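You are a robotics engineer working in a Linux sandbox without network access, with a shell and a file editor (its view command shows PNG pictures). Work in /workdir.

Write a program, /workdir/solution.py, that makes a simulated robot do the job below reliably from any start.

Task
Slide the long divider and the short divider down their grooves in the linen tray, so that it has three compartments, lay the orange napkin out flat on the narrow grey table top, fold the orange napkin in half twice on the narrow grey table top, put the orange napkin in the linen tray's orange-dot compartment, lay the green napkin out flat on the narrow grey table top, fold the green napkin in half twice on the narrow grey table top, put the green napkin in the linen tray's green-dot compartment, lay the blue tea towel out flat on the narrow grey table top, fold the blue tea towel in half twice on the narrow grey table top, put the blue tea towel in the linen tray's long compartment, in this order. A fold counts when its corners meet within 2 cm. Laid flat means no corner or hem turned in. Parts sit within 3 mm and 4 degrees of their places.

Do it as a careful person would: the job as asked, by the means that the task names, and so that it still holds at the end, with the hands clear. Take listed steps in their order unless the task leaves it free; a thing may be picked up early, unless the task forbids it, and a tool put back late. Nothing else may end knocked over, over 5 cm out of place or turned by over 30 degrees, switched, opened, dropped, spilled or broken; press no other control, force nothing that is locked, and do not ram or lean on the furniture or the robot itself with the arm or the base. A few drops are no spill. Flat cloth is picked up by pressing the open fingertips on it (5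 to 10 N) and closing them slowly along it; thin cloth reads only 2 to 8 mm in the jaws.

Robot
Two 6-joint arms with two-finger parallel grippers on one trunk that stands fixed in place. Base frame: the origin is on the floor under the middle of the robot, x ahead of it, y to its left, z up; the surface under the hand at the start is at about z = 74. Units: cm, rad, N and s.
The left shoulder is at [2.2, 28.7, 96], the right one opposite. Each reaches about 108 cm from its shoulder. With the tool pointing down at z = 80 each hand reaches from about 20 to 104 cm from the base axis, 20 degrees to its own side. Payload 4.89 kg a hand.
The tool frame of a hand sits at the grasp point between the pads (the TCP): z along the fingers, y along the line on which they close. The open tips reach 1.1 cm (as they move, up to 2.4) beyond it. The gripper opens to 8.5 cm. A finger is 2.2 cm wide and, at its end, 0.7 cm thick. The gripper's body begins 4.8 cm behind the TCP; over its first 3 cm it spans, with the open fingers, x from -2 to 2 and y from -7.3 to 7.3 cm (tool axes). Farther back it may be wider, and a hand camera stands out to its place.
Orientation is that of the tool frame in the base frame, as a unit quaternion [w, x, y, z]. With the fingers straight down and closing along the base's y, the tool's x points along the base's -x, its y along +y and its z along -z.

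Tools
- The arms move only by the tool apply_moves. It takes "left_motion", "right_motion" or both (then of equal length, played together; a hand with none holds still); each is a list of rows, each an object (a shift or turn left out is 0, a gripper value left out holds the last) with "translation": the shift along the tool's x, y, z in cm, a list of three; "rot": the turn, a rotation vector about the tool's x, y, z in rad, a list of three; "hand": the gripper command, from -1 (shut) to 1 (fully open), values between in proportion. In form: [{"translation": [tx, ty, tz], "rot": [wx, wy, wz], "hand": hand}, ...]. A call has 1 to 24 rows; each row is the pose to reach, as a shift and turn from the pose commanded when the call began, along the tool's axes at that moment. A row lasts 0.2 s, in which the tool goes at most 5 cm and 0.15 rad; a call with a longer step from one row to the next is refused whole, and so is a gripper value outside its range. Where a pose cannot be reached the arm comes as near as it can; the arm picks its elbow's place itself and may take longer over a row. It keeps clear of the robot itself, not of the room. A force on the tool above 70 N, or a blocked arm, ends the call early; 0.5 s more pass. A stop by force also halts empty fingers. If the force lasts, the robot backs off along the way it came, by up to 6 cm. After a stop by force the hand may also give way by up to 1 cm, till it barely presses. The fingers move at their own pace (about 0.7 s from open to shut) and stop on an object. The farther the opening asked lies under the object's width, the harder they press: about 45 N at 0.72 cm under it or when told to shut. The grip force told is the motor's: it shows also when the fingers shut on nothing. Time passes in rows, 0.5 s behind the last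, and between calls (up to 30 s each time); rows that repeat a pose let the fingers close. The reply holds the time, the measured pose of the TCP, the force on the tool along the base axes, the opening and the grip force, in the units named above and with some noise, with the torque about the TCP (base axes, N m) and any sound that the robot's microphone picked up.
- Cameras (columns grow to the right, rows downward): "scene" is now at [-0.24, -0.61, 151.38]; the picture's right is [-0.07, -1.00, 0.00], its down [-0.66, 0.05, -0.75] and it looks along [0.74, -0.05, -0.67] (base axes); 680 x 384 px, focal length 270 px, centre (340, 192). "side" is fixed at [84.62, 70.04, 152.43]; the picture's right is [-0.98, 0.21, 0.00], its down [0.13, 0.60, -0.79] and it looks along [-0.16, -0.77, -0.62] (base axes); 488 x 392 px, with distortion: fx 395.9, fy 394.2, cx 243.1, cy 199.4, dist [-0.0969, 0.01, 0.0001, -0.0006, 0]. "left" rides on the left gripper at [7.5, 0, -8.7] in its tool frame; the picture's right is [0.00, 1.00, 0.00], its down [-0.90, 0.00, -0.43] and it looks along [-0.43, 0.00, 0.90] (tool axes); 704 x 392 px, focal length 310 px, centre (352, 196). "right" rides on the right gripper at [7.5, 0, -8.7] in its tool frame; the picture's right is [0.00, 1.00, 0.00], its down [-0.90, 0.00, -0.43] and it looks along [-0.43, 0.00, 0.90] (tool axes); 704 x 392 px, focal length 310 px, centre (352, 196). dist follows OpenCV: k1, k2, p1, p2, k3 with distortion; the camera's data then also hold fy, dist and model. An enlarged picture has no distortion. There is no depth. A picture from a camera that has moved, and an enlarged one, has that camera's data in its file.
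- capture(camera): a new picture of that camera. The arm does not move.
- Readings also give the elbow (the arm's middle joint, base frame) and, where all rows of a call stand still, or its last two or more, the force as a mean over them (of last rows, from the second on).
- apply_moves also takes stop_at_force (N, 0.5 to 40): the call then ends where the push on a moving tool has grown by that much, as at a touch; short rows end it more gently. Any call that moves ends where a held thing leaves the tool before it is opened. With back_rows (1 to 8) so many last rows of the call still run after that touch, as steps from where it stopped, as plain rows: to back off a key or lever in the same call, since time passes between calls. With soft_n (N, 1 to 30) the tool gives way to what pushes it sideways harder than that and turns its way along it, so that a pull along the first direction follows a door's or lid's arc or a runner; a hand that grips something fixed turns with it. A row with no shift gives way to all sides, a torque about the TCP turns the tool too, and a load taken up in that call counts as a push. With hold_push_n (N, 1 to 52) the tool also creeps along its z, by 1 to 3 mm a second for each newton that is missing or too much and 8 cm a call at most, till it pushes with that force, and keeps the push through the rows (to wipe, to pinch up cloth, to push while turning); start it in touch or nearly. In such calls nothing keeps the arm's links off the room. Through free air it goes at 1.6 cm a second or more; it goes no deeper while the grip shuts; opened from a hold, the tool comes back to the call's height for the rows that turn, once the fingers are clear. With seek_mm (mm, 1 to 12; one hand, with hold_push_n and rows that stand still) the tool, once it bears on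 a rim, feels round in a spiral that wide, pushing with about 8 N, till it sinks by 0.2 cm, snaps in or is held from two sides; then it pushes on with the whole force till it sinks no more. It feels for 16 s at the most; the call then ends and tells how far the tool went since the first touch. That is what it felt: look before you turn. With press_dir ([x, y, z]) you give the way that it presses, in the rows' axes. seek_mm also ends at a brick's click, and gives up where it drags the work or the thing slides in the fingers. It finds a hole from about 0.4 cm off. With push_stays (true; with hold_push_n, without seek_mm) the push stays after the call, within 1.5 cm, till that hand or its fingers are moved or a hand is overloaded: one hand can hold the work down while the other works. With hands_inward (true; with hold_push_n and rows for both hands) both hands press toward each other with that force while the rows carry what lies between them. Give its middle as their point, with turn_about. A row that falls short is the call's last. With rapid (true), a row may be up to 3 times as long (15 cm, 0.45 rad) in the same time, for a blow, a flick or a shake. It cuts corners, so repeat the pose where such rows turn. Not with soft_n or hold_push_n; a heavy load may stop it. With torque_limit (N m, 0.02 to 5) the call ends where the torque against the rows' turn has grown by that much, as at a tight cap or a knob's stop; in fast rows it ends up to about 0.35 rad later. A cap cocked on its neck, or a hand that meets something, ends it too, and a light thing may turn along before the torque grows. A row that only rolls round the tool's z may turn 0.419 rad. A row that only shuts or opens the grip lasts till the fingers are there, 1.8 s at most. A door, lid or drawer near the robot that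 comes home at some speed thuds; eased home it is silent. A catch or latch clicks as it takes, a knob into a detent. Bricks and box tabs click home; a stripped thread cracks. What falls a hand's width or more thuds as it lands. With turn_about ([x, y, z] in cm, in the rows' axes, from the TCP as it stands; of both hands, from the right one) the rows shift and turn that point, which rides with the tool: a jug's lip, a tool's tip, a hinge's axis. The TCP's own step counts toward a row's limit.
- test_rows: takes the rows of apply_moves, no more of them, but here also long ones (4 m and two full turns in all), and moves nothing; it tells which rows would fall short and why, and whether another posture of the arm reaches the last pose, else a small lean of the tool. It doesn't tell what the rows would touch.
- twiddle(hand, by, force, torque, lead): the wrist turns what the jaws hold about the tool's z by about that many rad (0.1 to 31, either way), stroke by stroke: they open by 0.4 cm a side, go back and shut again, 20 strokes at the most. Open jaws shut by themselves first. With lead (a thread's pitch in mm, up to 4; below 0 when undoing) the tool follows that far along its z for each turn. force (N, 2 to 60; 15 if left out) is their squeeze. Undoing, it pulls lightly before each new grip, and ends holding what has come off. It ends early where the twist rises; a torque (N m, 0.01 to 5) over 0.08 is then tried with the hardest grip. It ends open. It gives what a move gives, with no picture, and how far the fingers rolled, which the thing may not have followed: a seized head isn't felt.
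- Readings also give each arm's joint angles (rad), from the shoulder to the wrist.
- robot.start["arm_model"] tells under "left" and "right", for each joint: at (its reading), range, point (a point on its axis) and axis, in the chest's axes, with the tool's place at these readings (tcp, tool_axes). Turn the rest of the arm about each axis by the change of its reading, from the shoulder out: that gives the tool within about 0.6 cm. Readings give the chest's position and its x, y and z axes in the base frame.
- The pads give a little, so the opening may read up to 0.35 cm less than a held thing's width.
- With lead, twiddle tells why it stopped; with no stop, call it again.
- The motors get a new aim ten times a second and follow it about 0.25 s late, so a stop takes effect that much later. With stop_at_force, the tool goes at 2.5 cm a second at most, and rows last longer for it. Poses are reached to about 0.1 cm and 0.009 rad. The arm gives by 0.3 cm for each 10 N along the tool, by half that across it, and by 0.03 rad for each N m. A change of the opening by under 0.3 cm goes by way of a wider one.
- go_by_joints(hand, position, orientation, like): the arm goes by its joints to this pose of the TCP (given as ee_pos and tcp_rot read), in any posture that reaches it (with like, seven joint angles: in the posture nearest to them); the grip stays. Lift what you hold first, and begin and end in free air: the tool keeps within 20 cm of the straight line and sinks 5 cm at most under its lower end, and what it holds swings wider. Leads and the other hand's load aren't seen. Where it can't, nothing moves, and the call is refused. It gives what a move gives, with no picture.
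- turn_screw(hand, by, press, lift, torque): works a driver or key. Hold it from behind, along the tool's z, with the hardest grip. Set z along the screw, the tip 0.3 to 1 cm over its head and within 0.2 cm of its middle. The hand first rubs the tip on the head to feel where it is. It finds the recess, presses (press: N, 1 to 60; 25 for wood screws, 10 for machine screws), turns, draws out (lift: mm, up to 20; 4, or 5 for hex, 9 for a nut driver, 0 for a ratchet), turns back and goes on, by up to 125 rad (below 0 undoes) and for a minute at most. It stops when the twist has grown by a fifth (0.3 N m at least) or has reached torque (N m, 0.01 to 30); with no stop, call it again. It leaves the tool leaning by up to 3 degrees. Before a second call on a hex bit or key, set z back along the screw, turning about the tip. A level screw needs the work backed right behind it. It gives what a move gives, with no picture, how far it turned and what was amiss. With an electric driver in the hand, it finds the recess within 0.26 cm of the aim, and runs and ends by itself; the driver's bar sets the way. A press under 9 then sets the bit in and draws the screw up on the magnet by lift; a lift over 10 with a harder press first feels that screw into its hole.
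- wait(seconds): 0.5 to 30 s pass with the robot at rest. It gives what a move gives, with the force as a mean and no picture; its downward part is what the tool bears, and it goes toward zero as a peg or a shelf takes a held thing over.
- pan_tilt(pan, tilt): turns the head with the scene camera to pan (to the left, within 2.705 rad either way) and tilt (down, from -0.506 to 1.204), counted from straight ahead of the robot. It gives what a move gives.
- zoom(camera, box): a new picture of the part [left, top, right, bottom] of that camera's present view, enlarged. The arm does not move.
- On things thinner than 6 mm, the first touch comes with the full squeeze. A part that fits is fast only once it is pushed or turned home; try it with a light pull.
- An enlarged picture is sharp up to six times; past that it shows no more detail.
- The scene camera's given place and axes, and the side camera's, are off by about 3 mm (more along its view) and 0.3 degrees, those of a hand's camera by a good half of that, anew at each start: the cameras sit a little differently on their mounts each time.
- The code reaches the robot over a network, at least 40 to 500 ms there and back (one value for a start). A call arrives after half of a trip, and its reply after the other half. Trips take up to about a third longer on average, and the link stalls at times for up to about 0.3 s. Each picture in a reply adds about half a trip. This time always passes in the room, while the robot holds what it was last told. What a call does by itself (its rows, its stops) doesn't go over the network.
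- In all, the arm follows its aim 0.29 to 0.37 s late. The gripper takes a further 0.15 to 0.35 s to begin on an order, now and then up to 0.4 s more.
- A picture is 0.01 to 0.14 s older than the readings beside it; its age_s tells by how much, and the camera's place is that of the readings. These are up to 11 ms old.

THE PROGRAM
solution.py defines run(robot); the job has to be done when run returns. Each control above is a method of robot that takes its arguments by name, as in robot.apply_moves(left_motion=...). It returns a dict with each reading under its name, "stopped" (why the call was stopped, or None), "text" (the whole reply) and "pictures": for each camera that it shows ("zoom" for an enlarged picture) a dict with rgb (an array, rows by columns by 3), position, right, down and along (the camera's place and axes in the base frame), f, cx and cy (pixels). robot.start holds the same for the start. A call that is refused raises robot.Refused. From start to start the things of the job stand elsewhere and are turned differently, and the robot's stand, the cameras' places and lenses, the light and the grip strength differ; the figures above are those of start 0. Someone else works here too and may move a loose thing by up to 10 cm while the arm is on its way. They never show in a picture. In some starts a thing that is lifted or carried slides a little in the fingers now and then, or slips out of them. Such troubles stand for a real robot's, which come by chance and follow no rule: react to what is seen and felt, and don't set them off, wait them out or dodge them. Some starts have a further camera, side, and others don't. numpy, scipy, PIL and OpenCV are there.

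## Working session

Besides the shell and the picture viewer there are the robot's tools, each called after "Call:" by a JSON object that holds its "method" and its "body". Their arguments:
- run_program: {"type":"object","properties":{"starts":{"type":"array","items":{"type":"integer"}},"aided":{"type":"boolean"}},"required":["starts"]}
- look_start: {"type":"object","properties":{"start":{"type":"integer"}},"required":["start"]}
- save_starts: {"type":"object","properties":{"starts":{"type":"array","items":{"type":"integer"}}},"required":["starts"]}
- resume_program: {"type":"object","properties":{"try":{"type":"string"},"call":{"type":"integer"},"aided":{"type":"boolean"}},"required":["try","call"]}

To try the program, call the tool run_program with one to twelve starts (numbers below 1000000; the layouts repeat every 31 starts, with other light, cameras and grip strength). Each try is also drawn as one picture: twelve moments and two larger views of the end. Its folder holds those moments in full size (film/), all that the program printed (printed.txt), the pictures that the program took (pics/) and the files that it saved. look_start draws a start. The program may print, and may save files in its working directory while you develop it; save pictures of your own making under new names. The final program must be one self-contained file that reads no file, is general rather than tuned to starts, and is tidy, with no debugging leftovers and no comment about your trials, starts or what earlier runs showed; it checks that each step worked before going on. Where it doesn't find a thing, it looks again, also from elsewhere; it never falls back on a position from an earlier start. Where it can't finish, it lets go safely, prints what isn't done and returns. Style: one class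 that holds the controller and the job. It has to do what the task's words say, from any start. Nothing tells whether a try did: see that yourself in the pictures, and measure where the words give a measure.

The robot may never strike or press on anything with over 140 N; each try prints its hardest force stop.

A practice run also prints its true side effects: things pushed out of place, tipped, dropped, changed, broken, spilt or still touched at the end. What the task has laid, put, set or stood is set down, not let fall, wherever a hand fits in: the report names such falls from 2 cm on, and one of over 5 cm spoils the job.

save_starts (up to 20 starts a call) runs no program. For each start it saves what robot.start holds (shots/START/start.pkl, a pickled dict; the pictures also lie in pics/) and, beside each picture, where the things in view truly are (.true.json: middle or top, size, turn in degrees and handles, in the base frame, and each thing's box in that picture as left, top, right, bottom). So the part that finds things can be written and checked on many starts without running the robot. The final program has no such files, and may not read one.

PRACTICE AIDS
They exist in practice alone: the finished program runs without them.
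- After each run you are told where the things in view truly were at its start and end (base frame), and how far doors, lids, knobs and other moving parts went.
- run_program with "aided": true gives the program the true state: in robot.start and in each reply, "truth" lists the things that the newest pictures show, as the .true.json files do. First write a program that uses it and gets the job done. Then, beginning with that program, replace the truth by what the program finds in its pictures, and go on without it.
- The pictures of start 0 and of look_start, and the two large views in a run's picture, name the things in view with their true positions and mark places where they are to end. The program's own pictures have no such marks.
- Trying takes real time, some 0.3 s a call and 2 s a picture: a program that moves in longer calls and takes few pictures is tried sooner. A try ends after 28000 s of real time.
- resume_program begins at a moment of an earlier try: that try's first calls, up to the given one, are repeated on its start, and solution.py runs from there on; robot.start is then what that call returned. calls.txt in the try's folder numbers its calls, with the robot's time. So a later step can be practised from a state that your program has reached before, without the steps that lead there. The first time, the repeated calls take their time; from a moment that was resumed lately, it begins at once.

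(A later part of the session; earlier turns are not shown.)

```bash
cd /workdir; cat > /tmp/a.py <<'E'
import json,glob,numpy as np
R=[]
for f in sorted(glob.glob('runs/013*/tests.jsonl')):
    for l in open(f):
        r=json.loads(l); r['run']=f.split('/')[1][9:]; R.append(r)
for r in sorted(R,key=lambda r:(r['kind'],r['on'],r['open'])):
    p,l,u,a=r['pinch'],r['lift'],r['pull'],r['after']
    print(f"{r['run']:>3} c{r['cyc']} {r['hand'][0]} i{r['i']} {r['kind']:3} {r['on']} g{r['open']} st{r['style']} F{r['push']} z0 {r['K0'][2]} s{min(r['sides']):.1f} ln{r['lean']:.1f} t{r['took']:4.1f} | gap {p['gap']:.2f} gf {p['gf']:4.1f} F{p['F'][2]:4.1f} z{p['at'][2]:.1f}| {l['gap']:.2f} {l['gf']:4.1f} Kz {l['K'][2]:.1f} | pull {abs(u['F'][1]):.1f} {u['gap']:.2f} | rel{r['rel']} z {a['K'][2]:.1f} d {np.hypot(a['K'][0]-r['K0'][0]-r['dx'],a['K'][1]-r['K0'][1]):.1f}")
E
python3 /tmp/a.py
```

```text
 14 c2 l i1 bis 0 g4.5 st3 F9 z0 74.1 s21.3 ln0.0 t 4.5 | gap 0.21 gf 28.9 F10.6 z74.1| 0.21 29.0 Kz 78.8 | pull 4.0 0.21 | rel2 z 75.2 d 6.2
293 c2 r i1 bis 0 g4.5 st0 F5 z0 74.1 s25.7 ln0.0 t 9.3 | gap 0.20 gf  6.3 F 4.8 z74.1| 0.20  6.3 Kz 78.5 | pull 2.6 0.20 | rel1 z 74.5 d 1.5
 45 c1 r i3 bis 0 g4.5 st3 F9 z0 74.1 s24.4 ln0.2 t 5.0 | gap 0.12 gf 29.0 F10.4 z74.3| 0.12 28.3 Kz 77.1 | pull 0.1 0.09 | rel0 z 74.1 d 0.5
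169 c2 r i3 bis 0 g6.0 st2 F5 z0 74.1 s25.3 ln0.6 t 3.8 | gap 0.00 gf 28.5 F 0.1 z75.5| 0.00 27.4 Kz 74.1 | pull 0.3 0.00 | rel0 z 74.1 d 3.5
293 c3 r i2 bis 0 g7.5 st2 F5 z0 74.1 s26.3 ln0.3 t 4.1 | gap 0.00 gf 27.2 F-1.0 z74.5| 0.00 27.4 Kz 74.1 | pull 0.1 0.00 | rel1 z 74.1 d 1.0
293 c4 r i1 bis 0 g7.5 st3 F5 z0 74.5 s24.2 ln0.0 t 4.9 | gap 0.83 gf  4.6 F 8.5 z74.1| 0.18 24.9 Kz 78.2 | pull 3.0 0.18 | rel1 z 74.2 d 24.4
 14 c3 r i3 bis 1 g4.5 st0 F9 z0 74.1 s23.6 ln0.1 t 8.9 | gap 0.21 gf 30.7 F 8.6 z74.2| 0.21 30.8 Kz 75.7 | pull 5.2 0.21 | rel0 z 74.1 d 1.3
 14 c5 l i0 bis 1 g4.5 st1 F5 z0 74.1 s24.0 ln0.0 t 6.8 | gap 0.18 gf  6.9 F 4.7 z74.1| 0.14  6.0 Kz 76.0 | pull 0.5 0.14 | rel2 z 74.8 d 1.5
200 c2 r i2 bis 1 g4.5 st1 F9 z0 75.2 s19.8 ln0.0 t 4.7 | gap 0.00 gf 34.9 F 8.2 z74.1| 0.00 34.6 Kz 74.3 | pull 0.5 0.00 | rel1 z 74.6 d 1.3
107 c2 l i3 bis 1 g6.0 st0 F5 z0 74.3 s22.9 ln0.2 t12.8 | gap 0.47 gf  4.5 F 4.6 z74.4| 0.17 37.0 Kz 74.1 | pull 0.2 0.17 | rel2 z 74.2 d 1.9
200 c3 r i3 bis 1 g6.0 st3 F5 z0 74.1 s26.1 ln0.1 t 4.5 | gap 0.15 gf 43.1 F 6.4 z74.3| 0.15 42.3 Kz 75.7 | pull 6.6 0.15 | rel0 z 74.6 d 4.1
293 c1 l i0 bis 1 g6.0 st1 F9 z0 74.1 s25.6 ln0.0 t 6.9 | gap 0.57 gf  4.1 F 9.2 z74.1| 0.20 36.6 Kz 76.7 | pull 8.1 0.20 | rel2 z 74.1 d 22.6
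 14 c2 r i2 ex  0 g4.5 st3 F9 z0 74.1 s21.3 ln0.0 t 4.5 | gap 0.22 gf 29.4 F11.6 z74.1| 0.22 29.3 Kz 78.3 | pull 4.1 0.22 | rel2 z 74.1 d 0.9
 14 c5 r i3 ex  0 g4.5 st1 F5 z0 74.1 s25.4 ln0.4 t 6.8 | gap 0.00 gf 24.3 F 3.7 z74.3| 0.00 24.6 Kz 74.2 | pull 0.3 0.00 | rel2 z 74.2 d 2.2
200 c8 r i2 ex  0 g4.5 st0 F5 z0 74.5 s17.9 ln0.0 t 8.6 | gap 0.34 gf  5.3 F 4.7 z74.1| 0.16 42.6 Kz 80.2 | pull 4.1 0.16 | rel1 z 75.3 d 2.8
293 c5 l i0 ex  0 g4.5 st0 F5 z0 75.0 s19.9 ln0.0 t 4.8 | gap 0.17 gf 37.0 F 6.4 z74.7| 0.17 36.5 Kz 78.0 | pull 0.7 0.17 | rel2 z 75.2 d 1.0
293 c5 r i3 ex  0 g4.5 st0 F5 z0 74.1 s21.9 ln0.2 t 4.8 | gap 0.00 gf 30.0 F 3.8 z74.2| 0.00 29.6 Kz 74.1 | pull 0.9 0.00 | rel2 z 74.1 d 1.6
107 c1 r i1 ex  0 g6.0 st1 F9 z0 74.1 s21.4 ln0.0 t 6.7 | gap 0.18 gf  9.8 F 9.3 z74.1| 0.17  8.9 Kz 78.1 | pull 2.4 0.17 | rel0 z 74.6 d 3.5
107 c5 r i1 ex  0 g6.0 st2 F9 z0 74.1 s24.5 ln0.0 t 3.5 | gap 0.30 gf  7.8 F12.6 z74.1| 0.24  6.2 Kz 78.2 | pull 0.2 0.02 | rel1 z 74.1 d 7.4
200 c4 l i1 ex  0 g6.0 st0 F5 z0 75.2 s19.8 ln0.0 t 9.6 | gap 0.24 gf  6.5 F 5.5 z74.2| 0.24  4.9 Kz 77.9 | pull 0.7 0.24 | rel0 z 74.1 d 3.8
200 c9 l i0 ex  0 g6.0 st0 F9 z0 74.1 s23.1 ln0.0 t14.5 | gap 0.32 gf  8.8 F 9.1 z74.1| 0.19  3.9 Kz 79.6 | pull 0.2 0.02 | rel1 z 74.1 d 6.2
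293 c3 l i3 ex  0 g6.0 st2 F5 z0 74.9 s25.0 ln0.0 t 4.1 | gap 0.56 gf  5.2 F11.1 z74.1| 0.21 36.4 Kz 78.5 | pull 0.2 0.21 | rel1 z 75.5 d 0.7
293 c4 l i0 ex  0 g6.0 st3 F5 z0 75.5 s23.5 ln0.0 t 4.9 | gap 0.22 gf 28.7 F 8.4 z74.1| 0.22 28.8 Kz 78.9 | pull 2.2 0.22 | rel1 z 75.0 d 19.0
 45 c1 l i0 ex  0 g6.0 st3 F9 z0 74.1 s24.4 ln0.0 t 5.0 | gap 1.32 gf 26.6 F12.6 z74.2| 1.32 26.7 Kz 79.5 | pull 0.4 1.32 | rel0 z 74.9 d 2.5
200 c7 r i3 ex  0 g7.5 st3 F9 z0 74.1 s17.0 ln0.2 t 5.5 | gap 0.23 gf 42.8 F 5.9 z74.3| 0.23 42.8 Kz 78.2 | pull 4.4 0.23 | rel1 z 74.6 d 1.0
324 c2 l i1 ex  0 g7.5 st0 F9 z0 74.1 s22.7 ln0.0 t 9.9 | gap 0.17 gf 42.0 F 9.6 z74.1| 0.17 41.8 Kz 78.3 | pull 5.0 0.17 | rel0 z 74.1 d 0.4
200 c8 l i1 ex  1 g4.5 st0 F5 z0 74.1 s24.8 ln0.0 t 8.6 | gap 0.36 gf  6.6 F 4.8 z74.1| 0.22 42.8 Kz 77.6 | pull 4.1 0.22 | rel1 z 74.1 d 0.1
324 c1 l i0 ex  1 g4.5 st2 F5 z0 74.1 s25.2 ln0.0 t 5.2 | gap 0.22 gf 11.6 F 6.0 z74.1| 0.22 11.8 Kz 75.8 | pull 0.1 0.22 | rel0 z 74.1 d 1.4
 45 c2 r i2 ex  1 g4.5 st0 F9 z0 75.3 s20.0 ln0.0 t 3.8 | gap 0.21 gf 30.0 F 8.5 z74.1| 0.21 30.0 Kz 74.2 | pull 0.1 0.21 | rel2 z 74.1 d 1.2
324 c5 r i3 ex  1 g6.0 st1 F5 z0 74.1 s26.4 ln0.1 t 7.1 | gap 0.00 gf 33.2 F 4.7 z74.2| 0.00 34.4 Kz 74.1 | pull 0.5 0.00 | rel0 z 74.1 d 3.8
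107 c7 r i1 ex  1 g7.5 st2 F5 z0 74.1 s25.3 ln0.2 t 4.2 | gap 0.54 gf  1.5 F 5.4 z74.3| 0.24  7.7 Kz 79.0 | pull 1.9 0.24 | rel1 z 74.1 d 5.4
 14 c1 l i0 ex  1 g7.5 st0 F5 z0 74.1 s23.7 ln0.0 t 5.9 | gap 0.22 gf 30.9 F 6.3 z74.1| 0.22 30.9 Kz 78.7 | pull 0.3 0.22 | rel2 z 74.1 d 1.0
200 c4 r i2 ex  1 g7.5 st0 F5 z0 74.3 s19.8 ln0.0 t 9.6 | gap 0.24 gf 10.8 F 5.5 z74.1| 0.24 11.4 Kz 77.4 | pull 1.1 0.24 | rel0 z 74.1 d 1.8
107 c1 l i0 ey  0 g4.5 st1 F9 z0 74.1 s21.0 ln0.0 t 6.7 | gap 0.19 gf 36.8 F 9.2 z74.1| 0.19 37.1 Kz 78.3 | pull 2.7 0.19 | rel0 z 74.2 d 1.3
200 c7 l i0 ey  0 g4.5 st3 F9 z0 74.1 s21.4 ln0.0 t 5.5 | gap 0.19 gf 10.6 F10.3 z74.1| 0.19 10.7 Kz 78.1 | pull 5.3 0.19 | rel1 z 74.1 d 0.3
293 c7 r i3 ey  0 g4.5 st2 F9 z0 74.1 s25.6 ln0.2 t 4.0 | gap 0.08 gf 34.0 F 6.5 z74.3| 0.01 32.6 Kz 77.2 | pull 0.4 0.01 | rel0 z 74.1 d 3.2
200 c2 l i1 ey  0 g6.0 st1 F9 z0 74.4 s19.8 ln0.0 t 4.7 | gap 1.11 gf 42.7 F 9.7 z74.1| 1.06 42.8 Kz 79.8 | pull 0.3 1.06 | rel1 z 75.3 d 0.0
200 c3 l i0 ey  0 g6.0 st3 F5 z0 74.4 s26.8 ln0.0 t 4.5 | gap 0.74 gf  6.6 F 8.8 z74.1| 0.75  6.4 Kz 77.8 | pull 7.4 0.66 | rel0 z 74.1 d 0.7
324 c2 r i2 ey  0 g6.0 st0 F9 z0 74.1 s25.2 ln0.0 t 9.9 | gap 0.37 gf  7.8 F 9.3 z74.1| 0.19 42.3 Kz 78.4 | pull 5.7 0.19 | rel0 z 74.1 d 0.4
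107 c6 r i2 ey  0 g7.5 st2 F9 z0 74.1 s25.7 ln0.4 t 3.6 | gap 0.19 gf 37.2 F 2.2 z74.9| 0.19 36.9 Kz 80.3 | pull 0.5 0.19 | rel2 z 74.1 d 0.2
200 c5 l i0 ey  0 g7.5 st2 F5 z0 74.1 s20.9 ln0.0 t 5.6 | gap 0.24 gf 42.7 F12.3 z74.1| 0.24 42.3 Kz 78.1 | pull 0.3 0.24 | rel1 z 74.1 d 1.0
324 c4 r i2 ey  0 g7.5 st1 F9 z0 74.1 s24.5 ln0.0 t 7.0 | gap 0.25 gf 15.8 F 9.7 z74.1| 0.29 16.5 Kz 79.0 | pull 9.6 0.20 | rel2 z 74.8 d 1.6
107 c8 l i3 ey  1 g4.5 st0 F9 z0 75.3 s25.2 ln0.4 t 3.6 | gap 0.00 gf 30.3 F 6.6 z74.5| 0.00 30.2 Kz 76.8 | pull 0.6 0.00 | rel1 z 75.7 d 0.6
107 c9 l i0 ey  1 g4.5 st1 F5 z0 73.8 s25.3 ln0.0 t 6.7 | gap 0.29 gf  4.5 F 5.1 z74.2| 0.21 37.4 Kz 77.6 | pull 0.1 0.21 | rel2 z 73.7 d 1.0
 14 c3 l i0 ey  1 g4.5 st0 F9 z0 74.1 s19.0 ln0.0 t 8.9 | gap 0.43 gf  4.9 F 8.9 z74.1| 0.40  3.7 Kz 78.4 | pull 4.2 0.28 | rel0 z 74.6 d 1.0
 14 c4 r i2 ey  1 g4.5 st1 F9 z0 74.1 s25.7 ln0.0 t 4.2 | gap 0.18 gf 30.4 F 8.6 z74.2| 0.18 30.6 Kz 76.9 | pull 8.7 0.18 | rel0 z 74.1 d 1.0
200 c1 r i3 ey  1 g4.5 st2 F9 z0 74.1 s26.1 ln0.2 t 4.4 | gap 0.00 gf 30.9 F 6.0 z74.3| 0.00 30.9 Kz 74.1 | pull 0.2 0.00 | rel2 z 74.1 d 0.8
 45 c4 l i1 ey  1 g4.5 st1 F9 z0 74.3 s20.7 ln0.0 t 3.9 | gap 0.03 gf 24.5 F 8.9 z74.1| 0.03 24.5 Kz 74.1 | pull 0.3 0.03 | rel0 z 74.1 d 5.9
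107 c5 l i0 ey  1 g6.0 st2 F9 z0 74.1 s22.7 ln0.0 t 3.5 | gap 0.49 gf  8.1 F12.4 z74.1| 0.45  5.8 Kz 76.8 | pull 0.7 0.20 | rel1 z 74.1 d 3.0
169 c5 r i2 ey  1 g6.0 st2 F5 z0 74.1 s25.5 ln0.0 t 4.4 | gap 0.35 gf  8.2 F 8.5 z74.1| 0.35  9.9 Kz 77.3 | pull 9.3 0.22 | rel2 z 74.1 d 0.2
293 c1 r i3 ey  1 g6.0 st1 F9 z0 74.1 s26.1 ln0.2 t 6.9 | gap 0.27 gf 15.1 F 8.8 z74.3| 0.27 15.8 Kz 76.6 | pull 8.2 0.22 | rel2 z 74.6 d 25.1
 45 c10 r i2 ey  1 g6.0 st1 F9 z0 74.1 s20.4 ln0.0 t 3.4 | gap 1.00 gf 28.1 F 9.8 z74.2| 0.30  6.1 Kz 77.8 | pull 0.2 0.30 | rel1 z 74.4 d 0.5
 45 c7 l i0 ey  1 g7.5 st2 F9 z0 74.8 s24.4 ln0.0 t 5.6 | gap 0.35 gf  7.9 F15.4 z74.1| 0.25  5.2 Kz 76.8 | pull 0.2 0.25 | rel0 z 74.2 d 1.2
107 c3 l i0 sym 0 g4.5 st3 F9 z0 74.2 s22.4 ln0.0 t 4.9 | gap 0.24 gf  9.5 F11.4 z74.1| 0.24  9.4 Kz 78.3 | pull 0.5 0.24 | rel0 z 74.1 d 0.5
 14 c1 r i3 sym 0 g4.5 st0 F5 z0 74.1 s25.5 ln0.1 t 5.9 | gap 0.00 gf 24.6 F 4.4 z74.2| 0.00 24.3 Kz 74.1 | pull 0.2 0.00 | rel2 z 74.1 d 4.0
169 c1 r i2 sym 0 g4.5 st0 F5 z0 74.1 s25.6 ln0.0 t 4.4 | gap 0.15 gf 34.9 F 4.8 z74.1| 0.15 35.5 Kz 79.2 | pull 3.3 0.15 | rel2 z 74.1 d 0.1
200 c6 l i1 sym 0 g4.5 st2 F9 z0 74.1 s21.6 ln0.0 t 4.1 | gap 0.19 gf 43.0 F10.9 z74.1| 0.19 42.9 Kz 80.2 | pull 2.8 0.19 | rel2 z 74.9 d 1.4
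324 c5 l i0 sym 0 g4.5 st1 F5 z0 74.1 s21.9 ln0.0 t 7.1 | gap 0.21 gf 14.6 F 4.9 z74.1| 0.21 14.9 Kz 78.7 | pull 0.4 0.21 | rel0 z 74.1 d 0.9
 45 c3 r i3 sym 0 g4.5 st0 F9 z0 74.1 s25.9 ln0.3 t 5.4 | gap 0.00 gf 23.9 F 6.6 z74.3| 0.00 24.2 Kz 74.1 | pull 0.9 0.00 | rel2 z 74.1 d 1.8
 45 c4 r i2 sym 0 g4.5 st1 F9 z0 74.1 s20.7 ln0.0 t 3.9 | gap 0.23 gf 29.4 F 8.9 z74.1| 0.23 29.9 Kz 79.7 | pull 0.3 0.23 | rel0 z 75.3 d 0.5
107 c2 r i2 sym 0 g6.0 st0 F5 z0 74.1 s22.9 ln0.5 t12.8 | gap 0.00 gf 28.0 F 3.8 z74.3| 0.00 27.4 Kz 74.1 | pull 1.2 0.00 | rel2 z 74.1 d 1.5
107 c8 r i2 sym 0 g6.0 st0 F9 z0 74.1 s18.5 ln0.2 t 3.6 | gap 0.00 gf 28.4 F 6.7 z74.2| 0.00 28.2 Kz 74.1 | pull 1.0 0.00 | rel1 z 74.1 d 1.4
169 c4 r i3 sym 0 g6.0 st1 F9 z0 74.1 s24.9 ln0.6 t 6.9 | gap 0.03 gf 27.9 F 6.1 z74.6| 0.03 28.7 Kz 74.1 | pull 0.7 0.03 | rel1 z 74.1 d 2.4
169 c5 l i1 sym 0 g6.0 st2 F5 z0 74.1 s26.0 ln0.0 t 4.4 | gap 1.23 gf 33.7 F10.0 z74.1| 1.23 33.6 Kz 79.3 | pull 9.1 1.21 | rel2 z 74.1 d 2.4
293 c2 l i0 sym 0 g6.0 st0 F5 z0 74.1 s24.1 ln0.0 t 9.3 | gap 0.14 gf 36.6 F 5.3 z74.2| 0.14 37.4 Kz 78.5 | pull 4.1 0.14 | rel1 z 75.1 d 2.9
293 c6 r i2 sym 0 g6.0 st0 F9 z0 74.2 s25.7 ln0.0 t10.2 | gap 0.28 gf  3.6 F 9.1 z74.1| 0.28  4.1 Kz 74.1 | pull 0.6 0.28 | rel2 z 74.1 d 0.9
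 45 c6 r i2 sym 0 g6.0 st0 F5 z0 74.4 s20.2 ln0.0 t 8.8 | gap 0.23 gf 11.5 F 5.0 z74.1| 0.23 11.1 Kz 78.7 | pull 1.1 0.23 | rel1 z 74.1 d 2.4
 45 c7 r i3 sym 0 g6.0 st2 F9 z0 74.1 s26.4 ln0.3 t 5.6 | gap 0.01 gf 24.6 F 0.4 z74.6| 0.01 23.9 Kz 74.1 | pull 0.0 0.01 | rel0 z 74.1 d 5.8
 45 c8 r i2 sym 0 g6.0 st3 F9 z0 74.1 s19.8 ln0.0 t 5.2 | gap 0.23 gf  5.9 F11.0 z74.1| 0.23  5.1 Kz 76.9 | pull 0.8 0.23 | rel1 z 74.1 d 2.0
293 c6 l i1 sym 0 g7.5 st0 F9 z0 74.2 s16.9 ln0.0 t10.2 | gap 0.24 gf 36.3 F 9.6 z74.1| 0.24 36.4 Kz 78.6 | pull 0.7 0.24 | rel2 z 74.1 d 3.0
324 c1 r i3 sym 0 g7.5 st2 F5 z0 74.1 s26.5 ln0.1 t 5.2 | gap 0.00 gf 33.9 F 5.7 z74.2| 0.00 33.4 Kz 74.1 | pull 0.9 0.00 | rel0 z 74.1 d 3.1
324 c3 l i0 sym 0 g7.5 st3 F9 z0 74.2 s20.2 ln0.0 t 7.0 | gap 0.15 gf 41.7 F12.8 z74.1| 0.15 41.3 Kz 79.5 | pull 0.6 0.15 | rel1 z 74.9 d 0.7
324 c3 r i3 sym 0 g7.5 st3 F9 z0 74.1 s24.8 ln0.2 t 7.0 | gap 0.01 gf 34.2 F 5.8 z74.1| 0.01 33.5 Kz 74.1 | pull 0.6 0.01 | rel1 z 74.1 d 0.6
 45 c3 l i0 sym 0 g7.5 st0 F9 z0 75.2 s23.4 ln0.0 t 5.4 | gap 0.28 gf 29.5 F10.1 z74.0| 0.28 30.0 Kz 81.5 | pull 0.1 0.28 | rel2 z 75.7 d 1.9
107 c3 r i1 sym 1 g4.5 st3 F9 z0 74.1 s25.5 ln0.1 t 4.9 | gap 0.01 gf 29.6 F 9.9 z74.2| 0.01 29.9 Kz 74.1 | pull 0.2 0.01 | rel0 z 74.1 d 2.5
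107 c9 r i1 sym 1 g4.5 st1 F5 z0 74.2 s19.5 ln0.2 t 6.7 | gap 0.01 gf 30.0 F 4.6 z74.3| 0.01 29.7 Kz 74.1 | pull 0.6 0.01 | rel2 z 74.3 d 7.3
169 c1 l i1 sym 1 g4.5 st0 F5 z0 74.6 s25.1 ln0.0 t 4.4 | gap 0.08 gf 34.9 F 5.1 z74.1| 0.08 35.3 Kz 78.1 | pull 3.0 0.08 | rel2 z 74.1 d 3.8
169 c3 l i1 sym 1 g4.5 st2 F5 z0 74.1 s24.8 ln0.0 t 4.8 | gap 0.64 gf  3.6 F10.0 z74.2| 0.00 20.2 Kz 74.1 | pull 0.8 0.00 | rel1 z 74.1 d 3.8
169 c4 l i0 sym 1 g4.5 st1 F9 z0 74.1 s24.9 ln0.0 t 6.9 | gap 0.23 gf  6.0 F 8.6 z74.1| 0.23  6.5 Kz 80.1 | pull 1.1 0.23 | rel1 z 74.6 d 1.4
200 c6 r i2 sym 1 g4.5 st2 F9 z0 74.1 s16.9 ln0.0 t 4.1 | gap 0.22 gf 16.0 F11.5 z74.2| 0.22 16.2 Kz 79.1 | pull 1.7 0.22 | rel2 z 75.5 d 0.7
 45 c2 l i1 sym 1 g4.5 st0 F9 z0 74.3 s20.0 ln0.0 t 3.8 | gap 0.00 gf 20.1 F 9.2 z74.1| 0.00 20.5 Kz 74.9 | pull 0.7 0.00 | rel2 z 74.6 d 0.8
 45 c6 l i1 sym 1 g4.5 st0 F5 z0 74.1 s20.2 ln0.0 t 8.8 | gap 0.21 gf  3.6 F 4.6 z74.2| 0.21  3.2 Kz 74.5 | pull 1.5 0.21 | rel1 z 74.5 d 2.2
 45 c8 l i1 sym 1 g4.5 st3 F9 z0 74.8 s19.8 ln0.0 t 5.2 | gap 0.63 gf  3.3 F 9.9 z74.2| 0.00 16.0 Kz 74.5 | pull 0.4 0.00 | rel1 z 74.8 d 0.5
 45 c9 r i3 sym 1 g4.5 st1 F9 z0 74.1 s26.6 ln0.4 t 6.8 | gap 0.01 gf 23.8 F 6.8 z74.3| 0.01 24.4 Kz 74.1 | pull 0.5 0.01 | rel1 z 74.1 d 3.1
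 45 c10 l i1 sym 1 g4.5 st1 F9 z0 74.4 s20.4 ln0.0 t 3.4 | gap 0.01 gf 24.1 F 8.6 z74.2| 0.01 24.3 Kz 74.1 | pull 0.1 0.01 | rel1 z 74.1 d 2.3
107 c6 l i3 sym 1 g6.0 st2 F9 z0 75.3 s24.2 ln0.4 t 3.6 | gap 0.03 gf 36.3 F 7.1 z74.5| 0.00 29.5 Kz 75.9 | pull 0.7 0.00 | rel2 z 75.9 d 1.1
107 c7 l i0 sym 1 g6.0 st2 F5 z0 74.1 s22.5 ln0.0 t 4.2 | gap 0.22 gf 15.5 F 8.0 z74.1| 0.22 36.7 Kz 79.7 | pull 3.2 0.22 | rel1 z 74.1 d 3.1
 14 c4 l i1 sym 1 g6.0 st1 F9 z0 74.1 s22.8 ln0.0 t 4.2 | gap 0.20 gf 30.4 F 9.5 z74.2| 0.18 30.9 Kz 78.3 | pull 10.1 0.18 | rel0 z 74.1 d 5.7
169 c3 r i2 sym 1 g6.0 st2 F5 z0 74.1 s26.1 ln0.0 t 4.8 | gap 0.35 gf  5.1 F 8.6 z74.1| 0.19 34.7 Kz 77.1 | pull 0.2 0.19 | rel1 z 74.5 d 2.6
200 c1 l i0 sym 1 g6.0 st2 F9 z0 74.3 s20.6 ln0.0 t 4.4 | gap 0.20 gf 42.9 F13.3 z74.1| 0.20 42.6 Kz 79.7 | pull 0.2 0.20 | rel2 z 74.2 d 0.3
169 c2 l i0 sym 1 g7.5 st2 F5 z0 74.1 s26.0 ln0.0 t 3.8 | gap 1.03 gf  2.6 F11.1 z74.1| 0.29  4.2 Kz 79.4 | pull 0.3 0.29 | rel0 z 74.1 d 1.0
200 c5 r i3 sym 1 g7.5 st2 F5 z0 74.2 s16.2 ln0.1 t 5.6 | gap 0.00 gf 35.1 F 1.6 z74.2| 0.00 34.1 Kz 74.1 | pull 0.0 0.00 | rel1 z 74.1 d 1.5
200 c9 r i3 sym 1 g7.5 st0 F9 z0 74.6 s18.8 ln0.2 t14.5 | gap 0.22 gf 43.3 F 9.4 z74.3| 0.22 43.0 Kz 80.4 | pull 0.9 0.22 | rel1 z 76.6 d 3.9
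293 c7 l i0 sym 1 g7.5 st2 F9 z0 74.7 s20.5 ln0.0 t 4.0 | gap 0.29 gf  5.7 F15.3 z74.1| 0.29  5.1 Kz 78.8 | pull 0.0 0.29 | rel0 z 75.9 d 0.6
324 c4 l i1 sym 1 g7.5 st1 F9 z0 74.4 s21.5 ln0.0 t 7.0 | gap 0.20 gf 41.8 F10.0 z74.2| 0.20 41.8 Kz 78.5 | pull 8.9 0.20 | rel2 z 74.3 d 0.9
 45 c5 l i0 sym 1 g7.5 st1 F5 z0 75.6 s20.4 ln0.0 t 3.8 | gap 0.29 gf 29.6 F 6.2 z74.0| 0.29 29.7 Kz 81.4 | pull 0.7 0.29 | rel1 z 75.1 d 1.3
 45 c5 r i3 sym 1 g7.5 st1 F5 z0 74.1 s25.8 ln0.3 t 3.8 | gap 0.00 gf 22.5 F 3.3 z74.2| 0.00 22.7 Kz 74.1 | pull 0.2 0.00 | rel1 z 74.1 d 0.9
 45 c9 l i0 sym 1 g7.5 st1 F9 z0 74.3 s25.8 ln0.0 t 6.8 | gap 0.39 gf  4.9 F 9.9 z74.1| 0.23 29.6 Kz 79.9 | pull 0.4 0.23 | rel1 z 75.2 d 1.9
```

```bash
cd /workdir; ls; ls src runs | head -100; wc -l src/*.py; cat build.sh
```

```text
build.sh
dev
pics
runs
shots
solution.py
src
start0
runs:
003_start0
004_start1
004_start11
004_start3
004_start9
005_start0
005_start1
005_start10
005_start13
005_start14
005_start16
005_start17
005_start2
005_start3
005_start4
005_start7
005_start8
006_start0
006_start10
006_start12
006_start14
006_start24
006_start3
006_start6
006_start7
006_start8
006_start9
007_start0
007_start1
007_start11
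007_start2
007_start24
007_start3
007_start4
007_start5
007_start6
007_start7
007_start8
007_start9
008_start0
008_start1
008_start2
008_start24
008_start3
008_start6
008_start7
008_start8
008_start9
009_start0
009_start1
009_start10
009_start13
009_start14
009_start16
009_start17
009_start2
009_start3
009_start4
009_start8
009_start9
010_start0
011_start4
012_start0
012_start107
012_start14
012_start16
012_start17
012_start31
012_start45
012_start47
012_start48
012_start62
012_start76
012_start93
013_start107
013_start138
013_start14
013_start169
013_start200
013_start231
013_start262
013_start293
013_start324
013_start355
013_start45
013_start76

src:
a_head.py
a_view.py
a_xcloth.py
b_motion.py
base0.py
base1.py
c_rigid.py
d_cloth.py
e1.py
e2.py
e3.py
  194 src/a_head.py
  200 src/a_view.py
   67 src/a_xcloth.py
  147 src/b_motion.py
   68 src/base0.py
  141 src/base1.py
  165 src/c_rigid.py
  128 src/d_cloth.py
   24 src/e1.py
   32 src/e2.py
   74 src/e3.py
   19 src/e4.py
   18 src/e5.py
   93 src/e6.py
  121 src/e7.py
  114 src/e8.py
   52 src/z_dev.py
 1657 total
#!/bin/bash
cd /workdir; cat src/a_head.py src/a_view.py $(ls src/a_x*.py 2>/dev/null) src/b_motion.py src/c_rigid.py $(ls src/d_*.py 2>/dev/null) src/z_dev.py src/$1.py > solution.py; python3 -c "import ast;ast.parse(open('solution.py').read())"
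```

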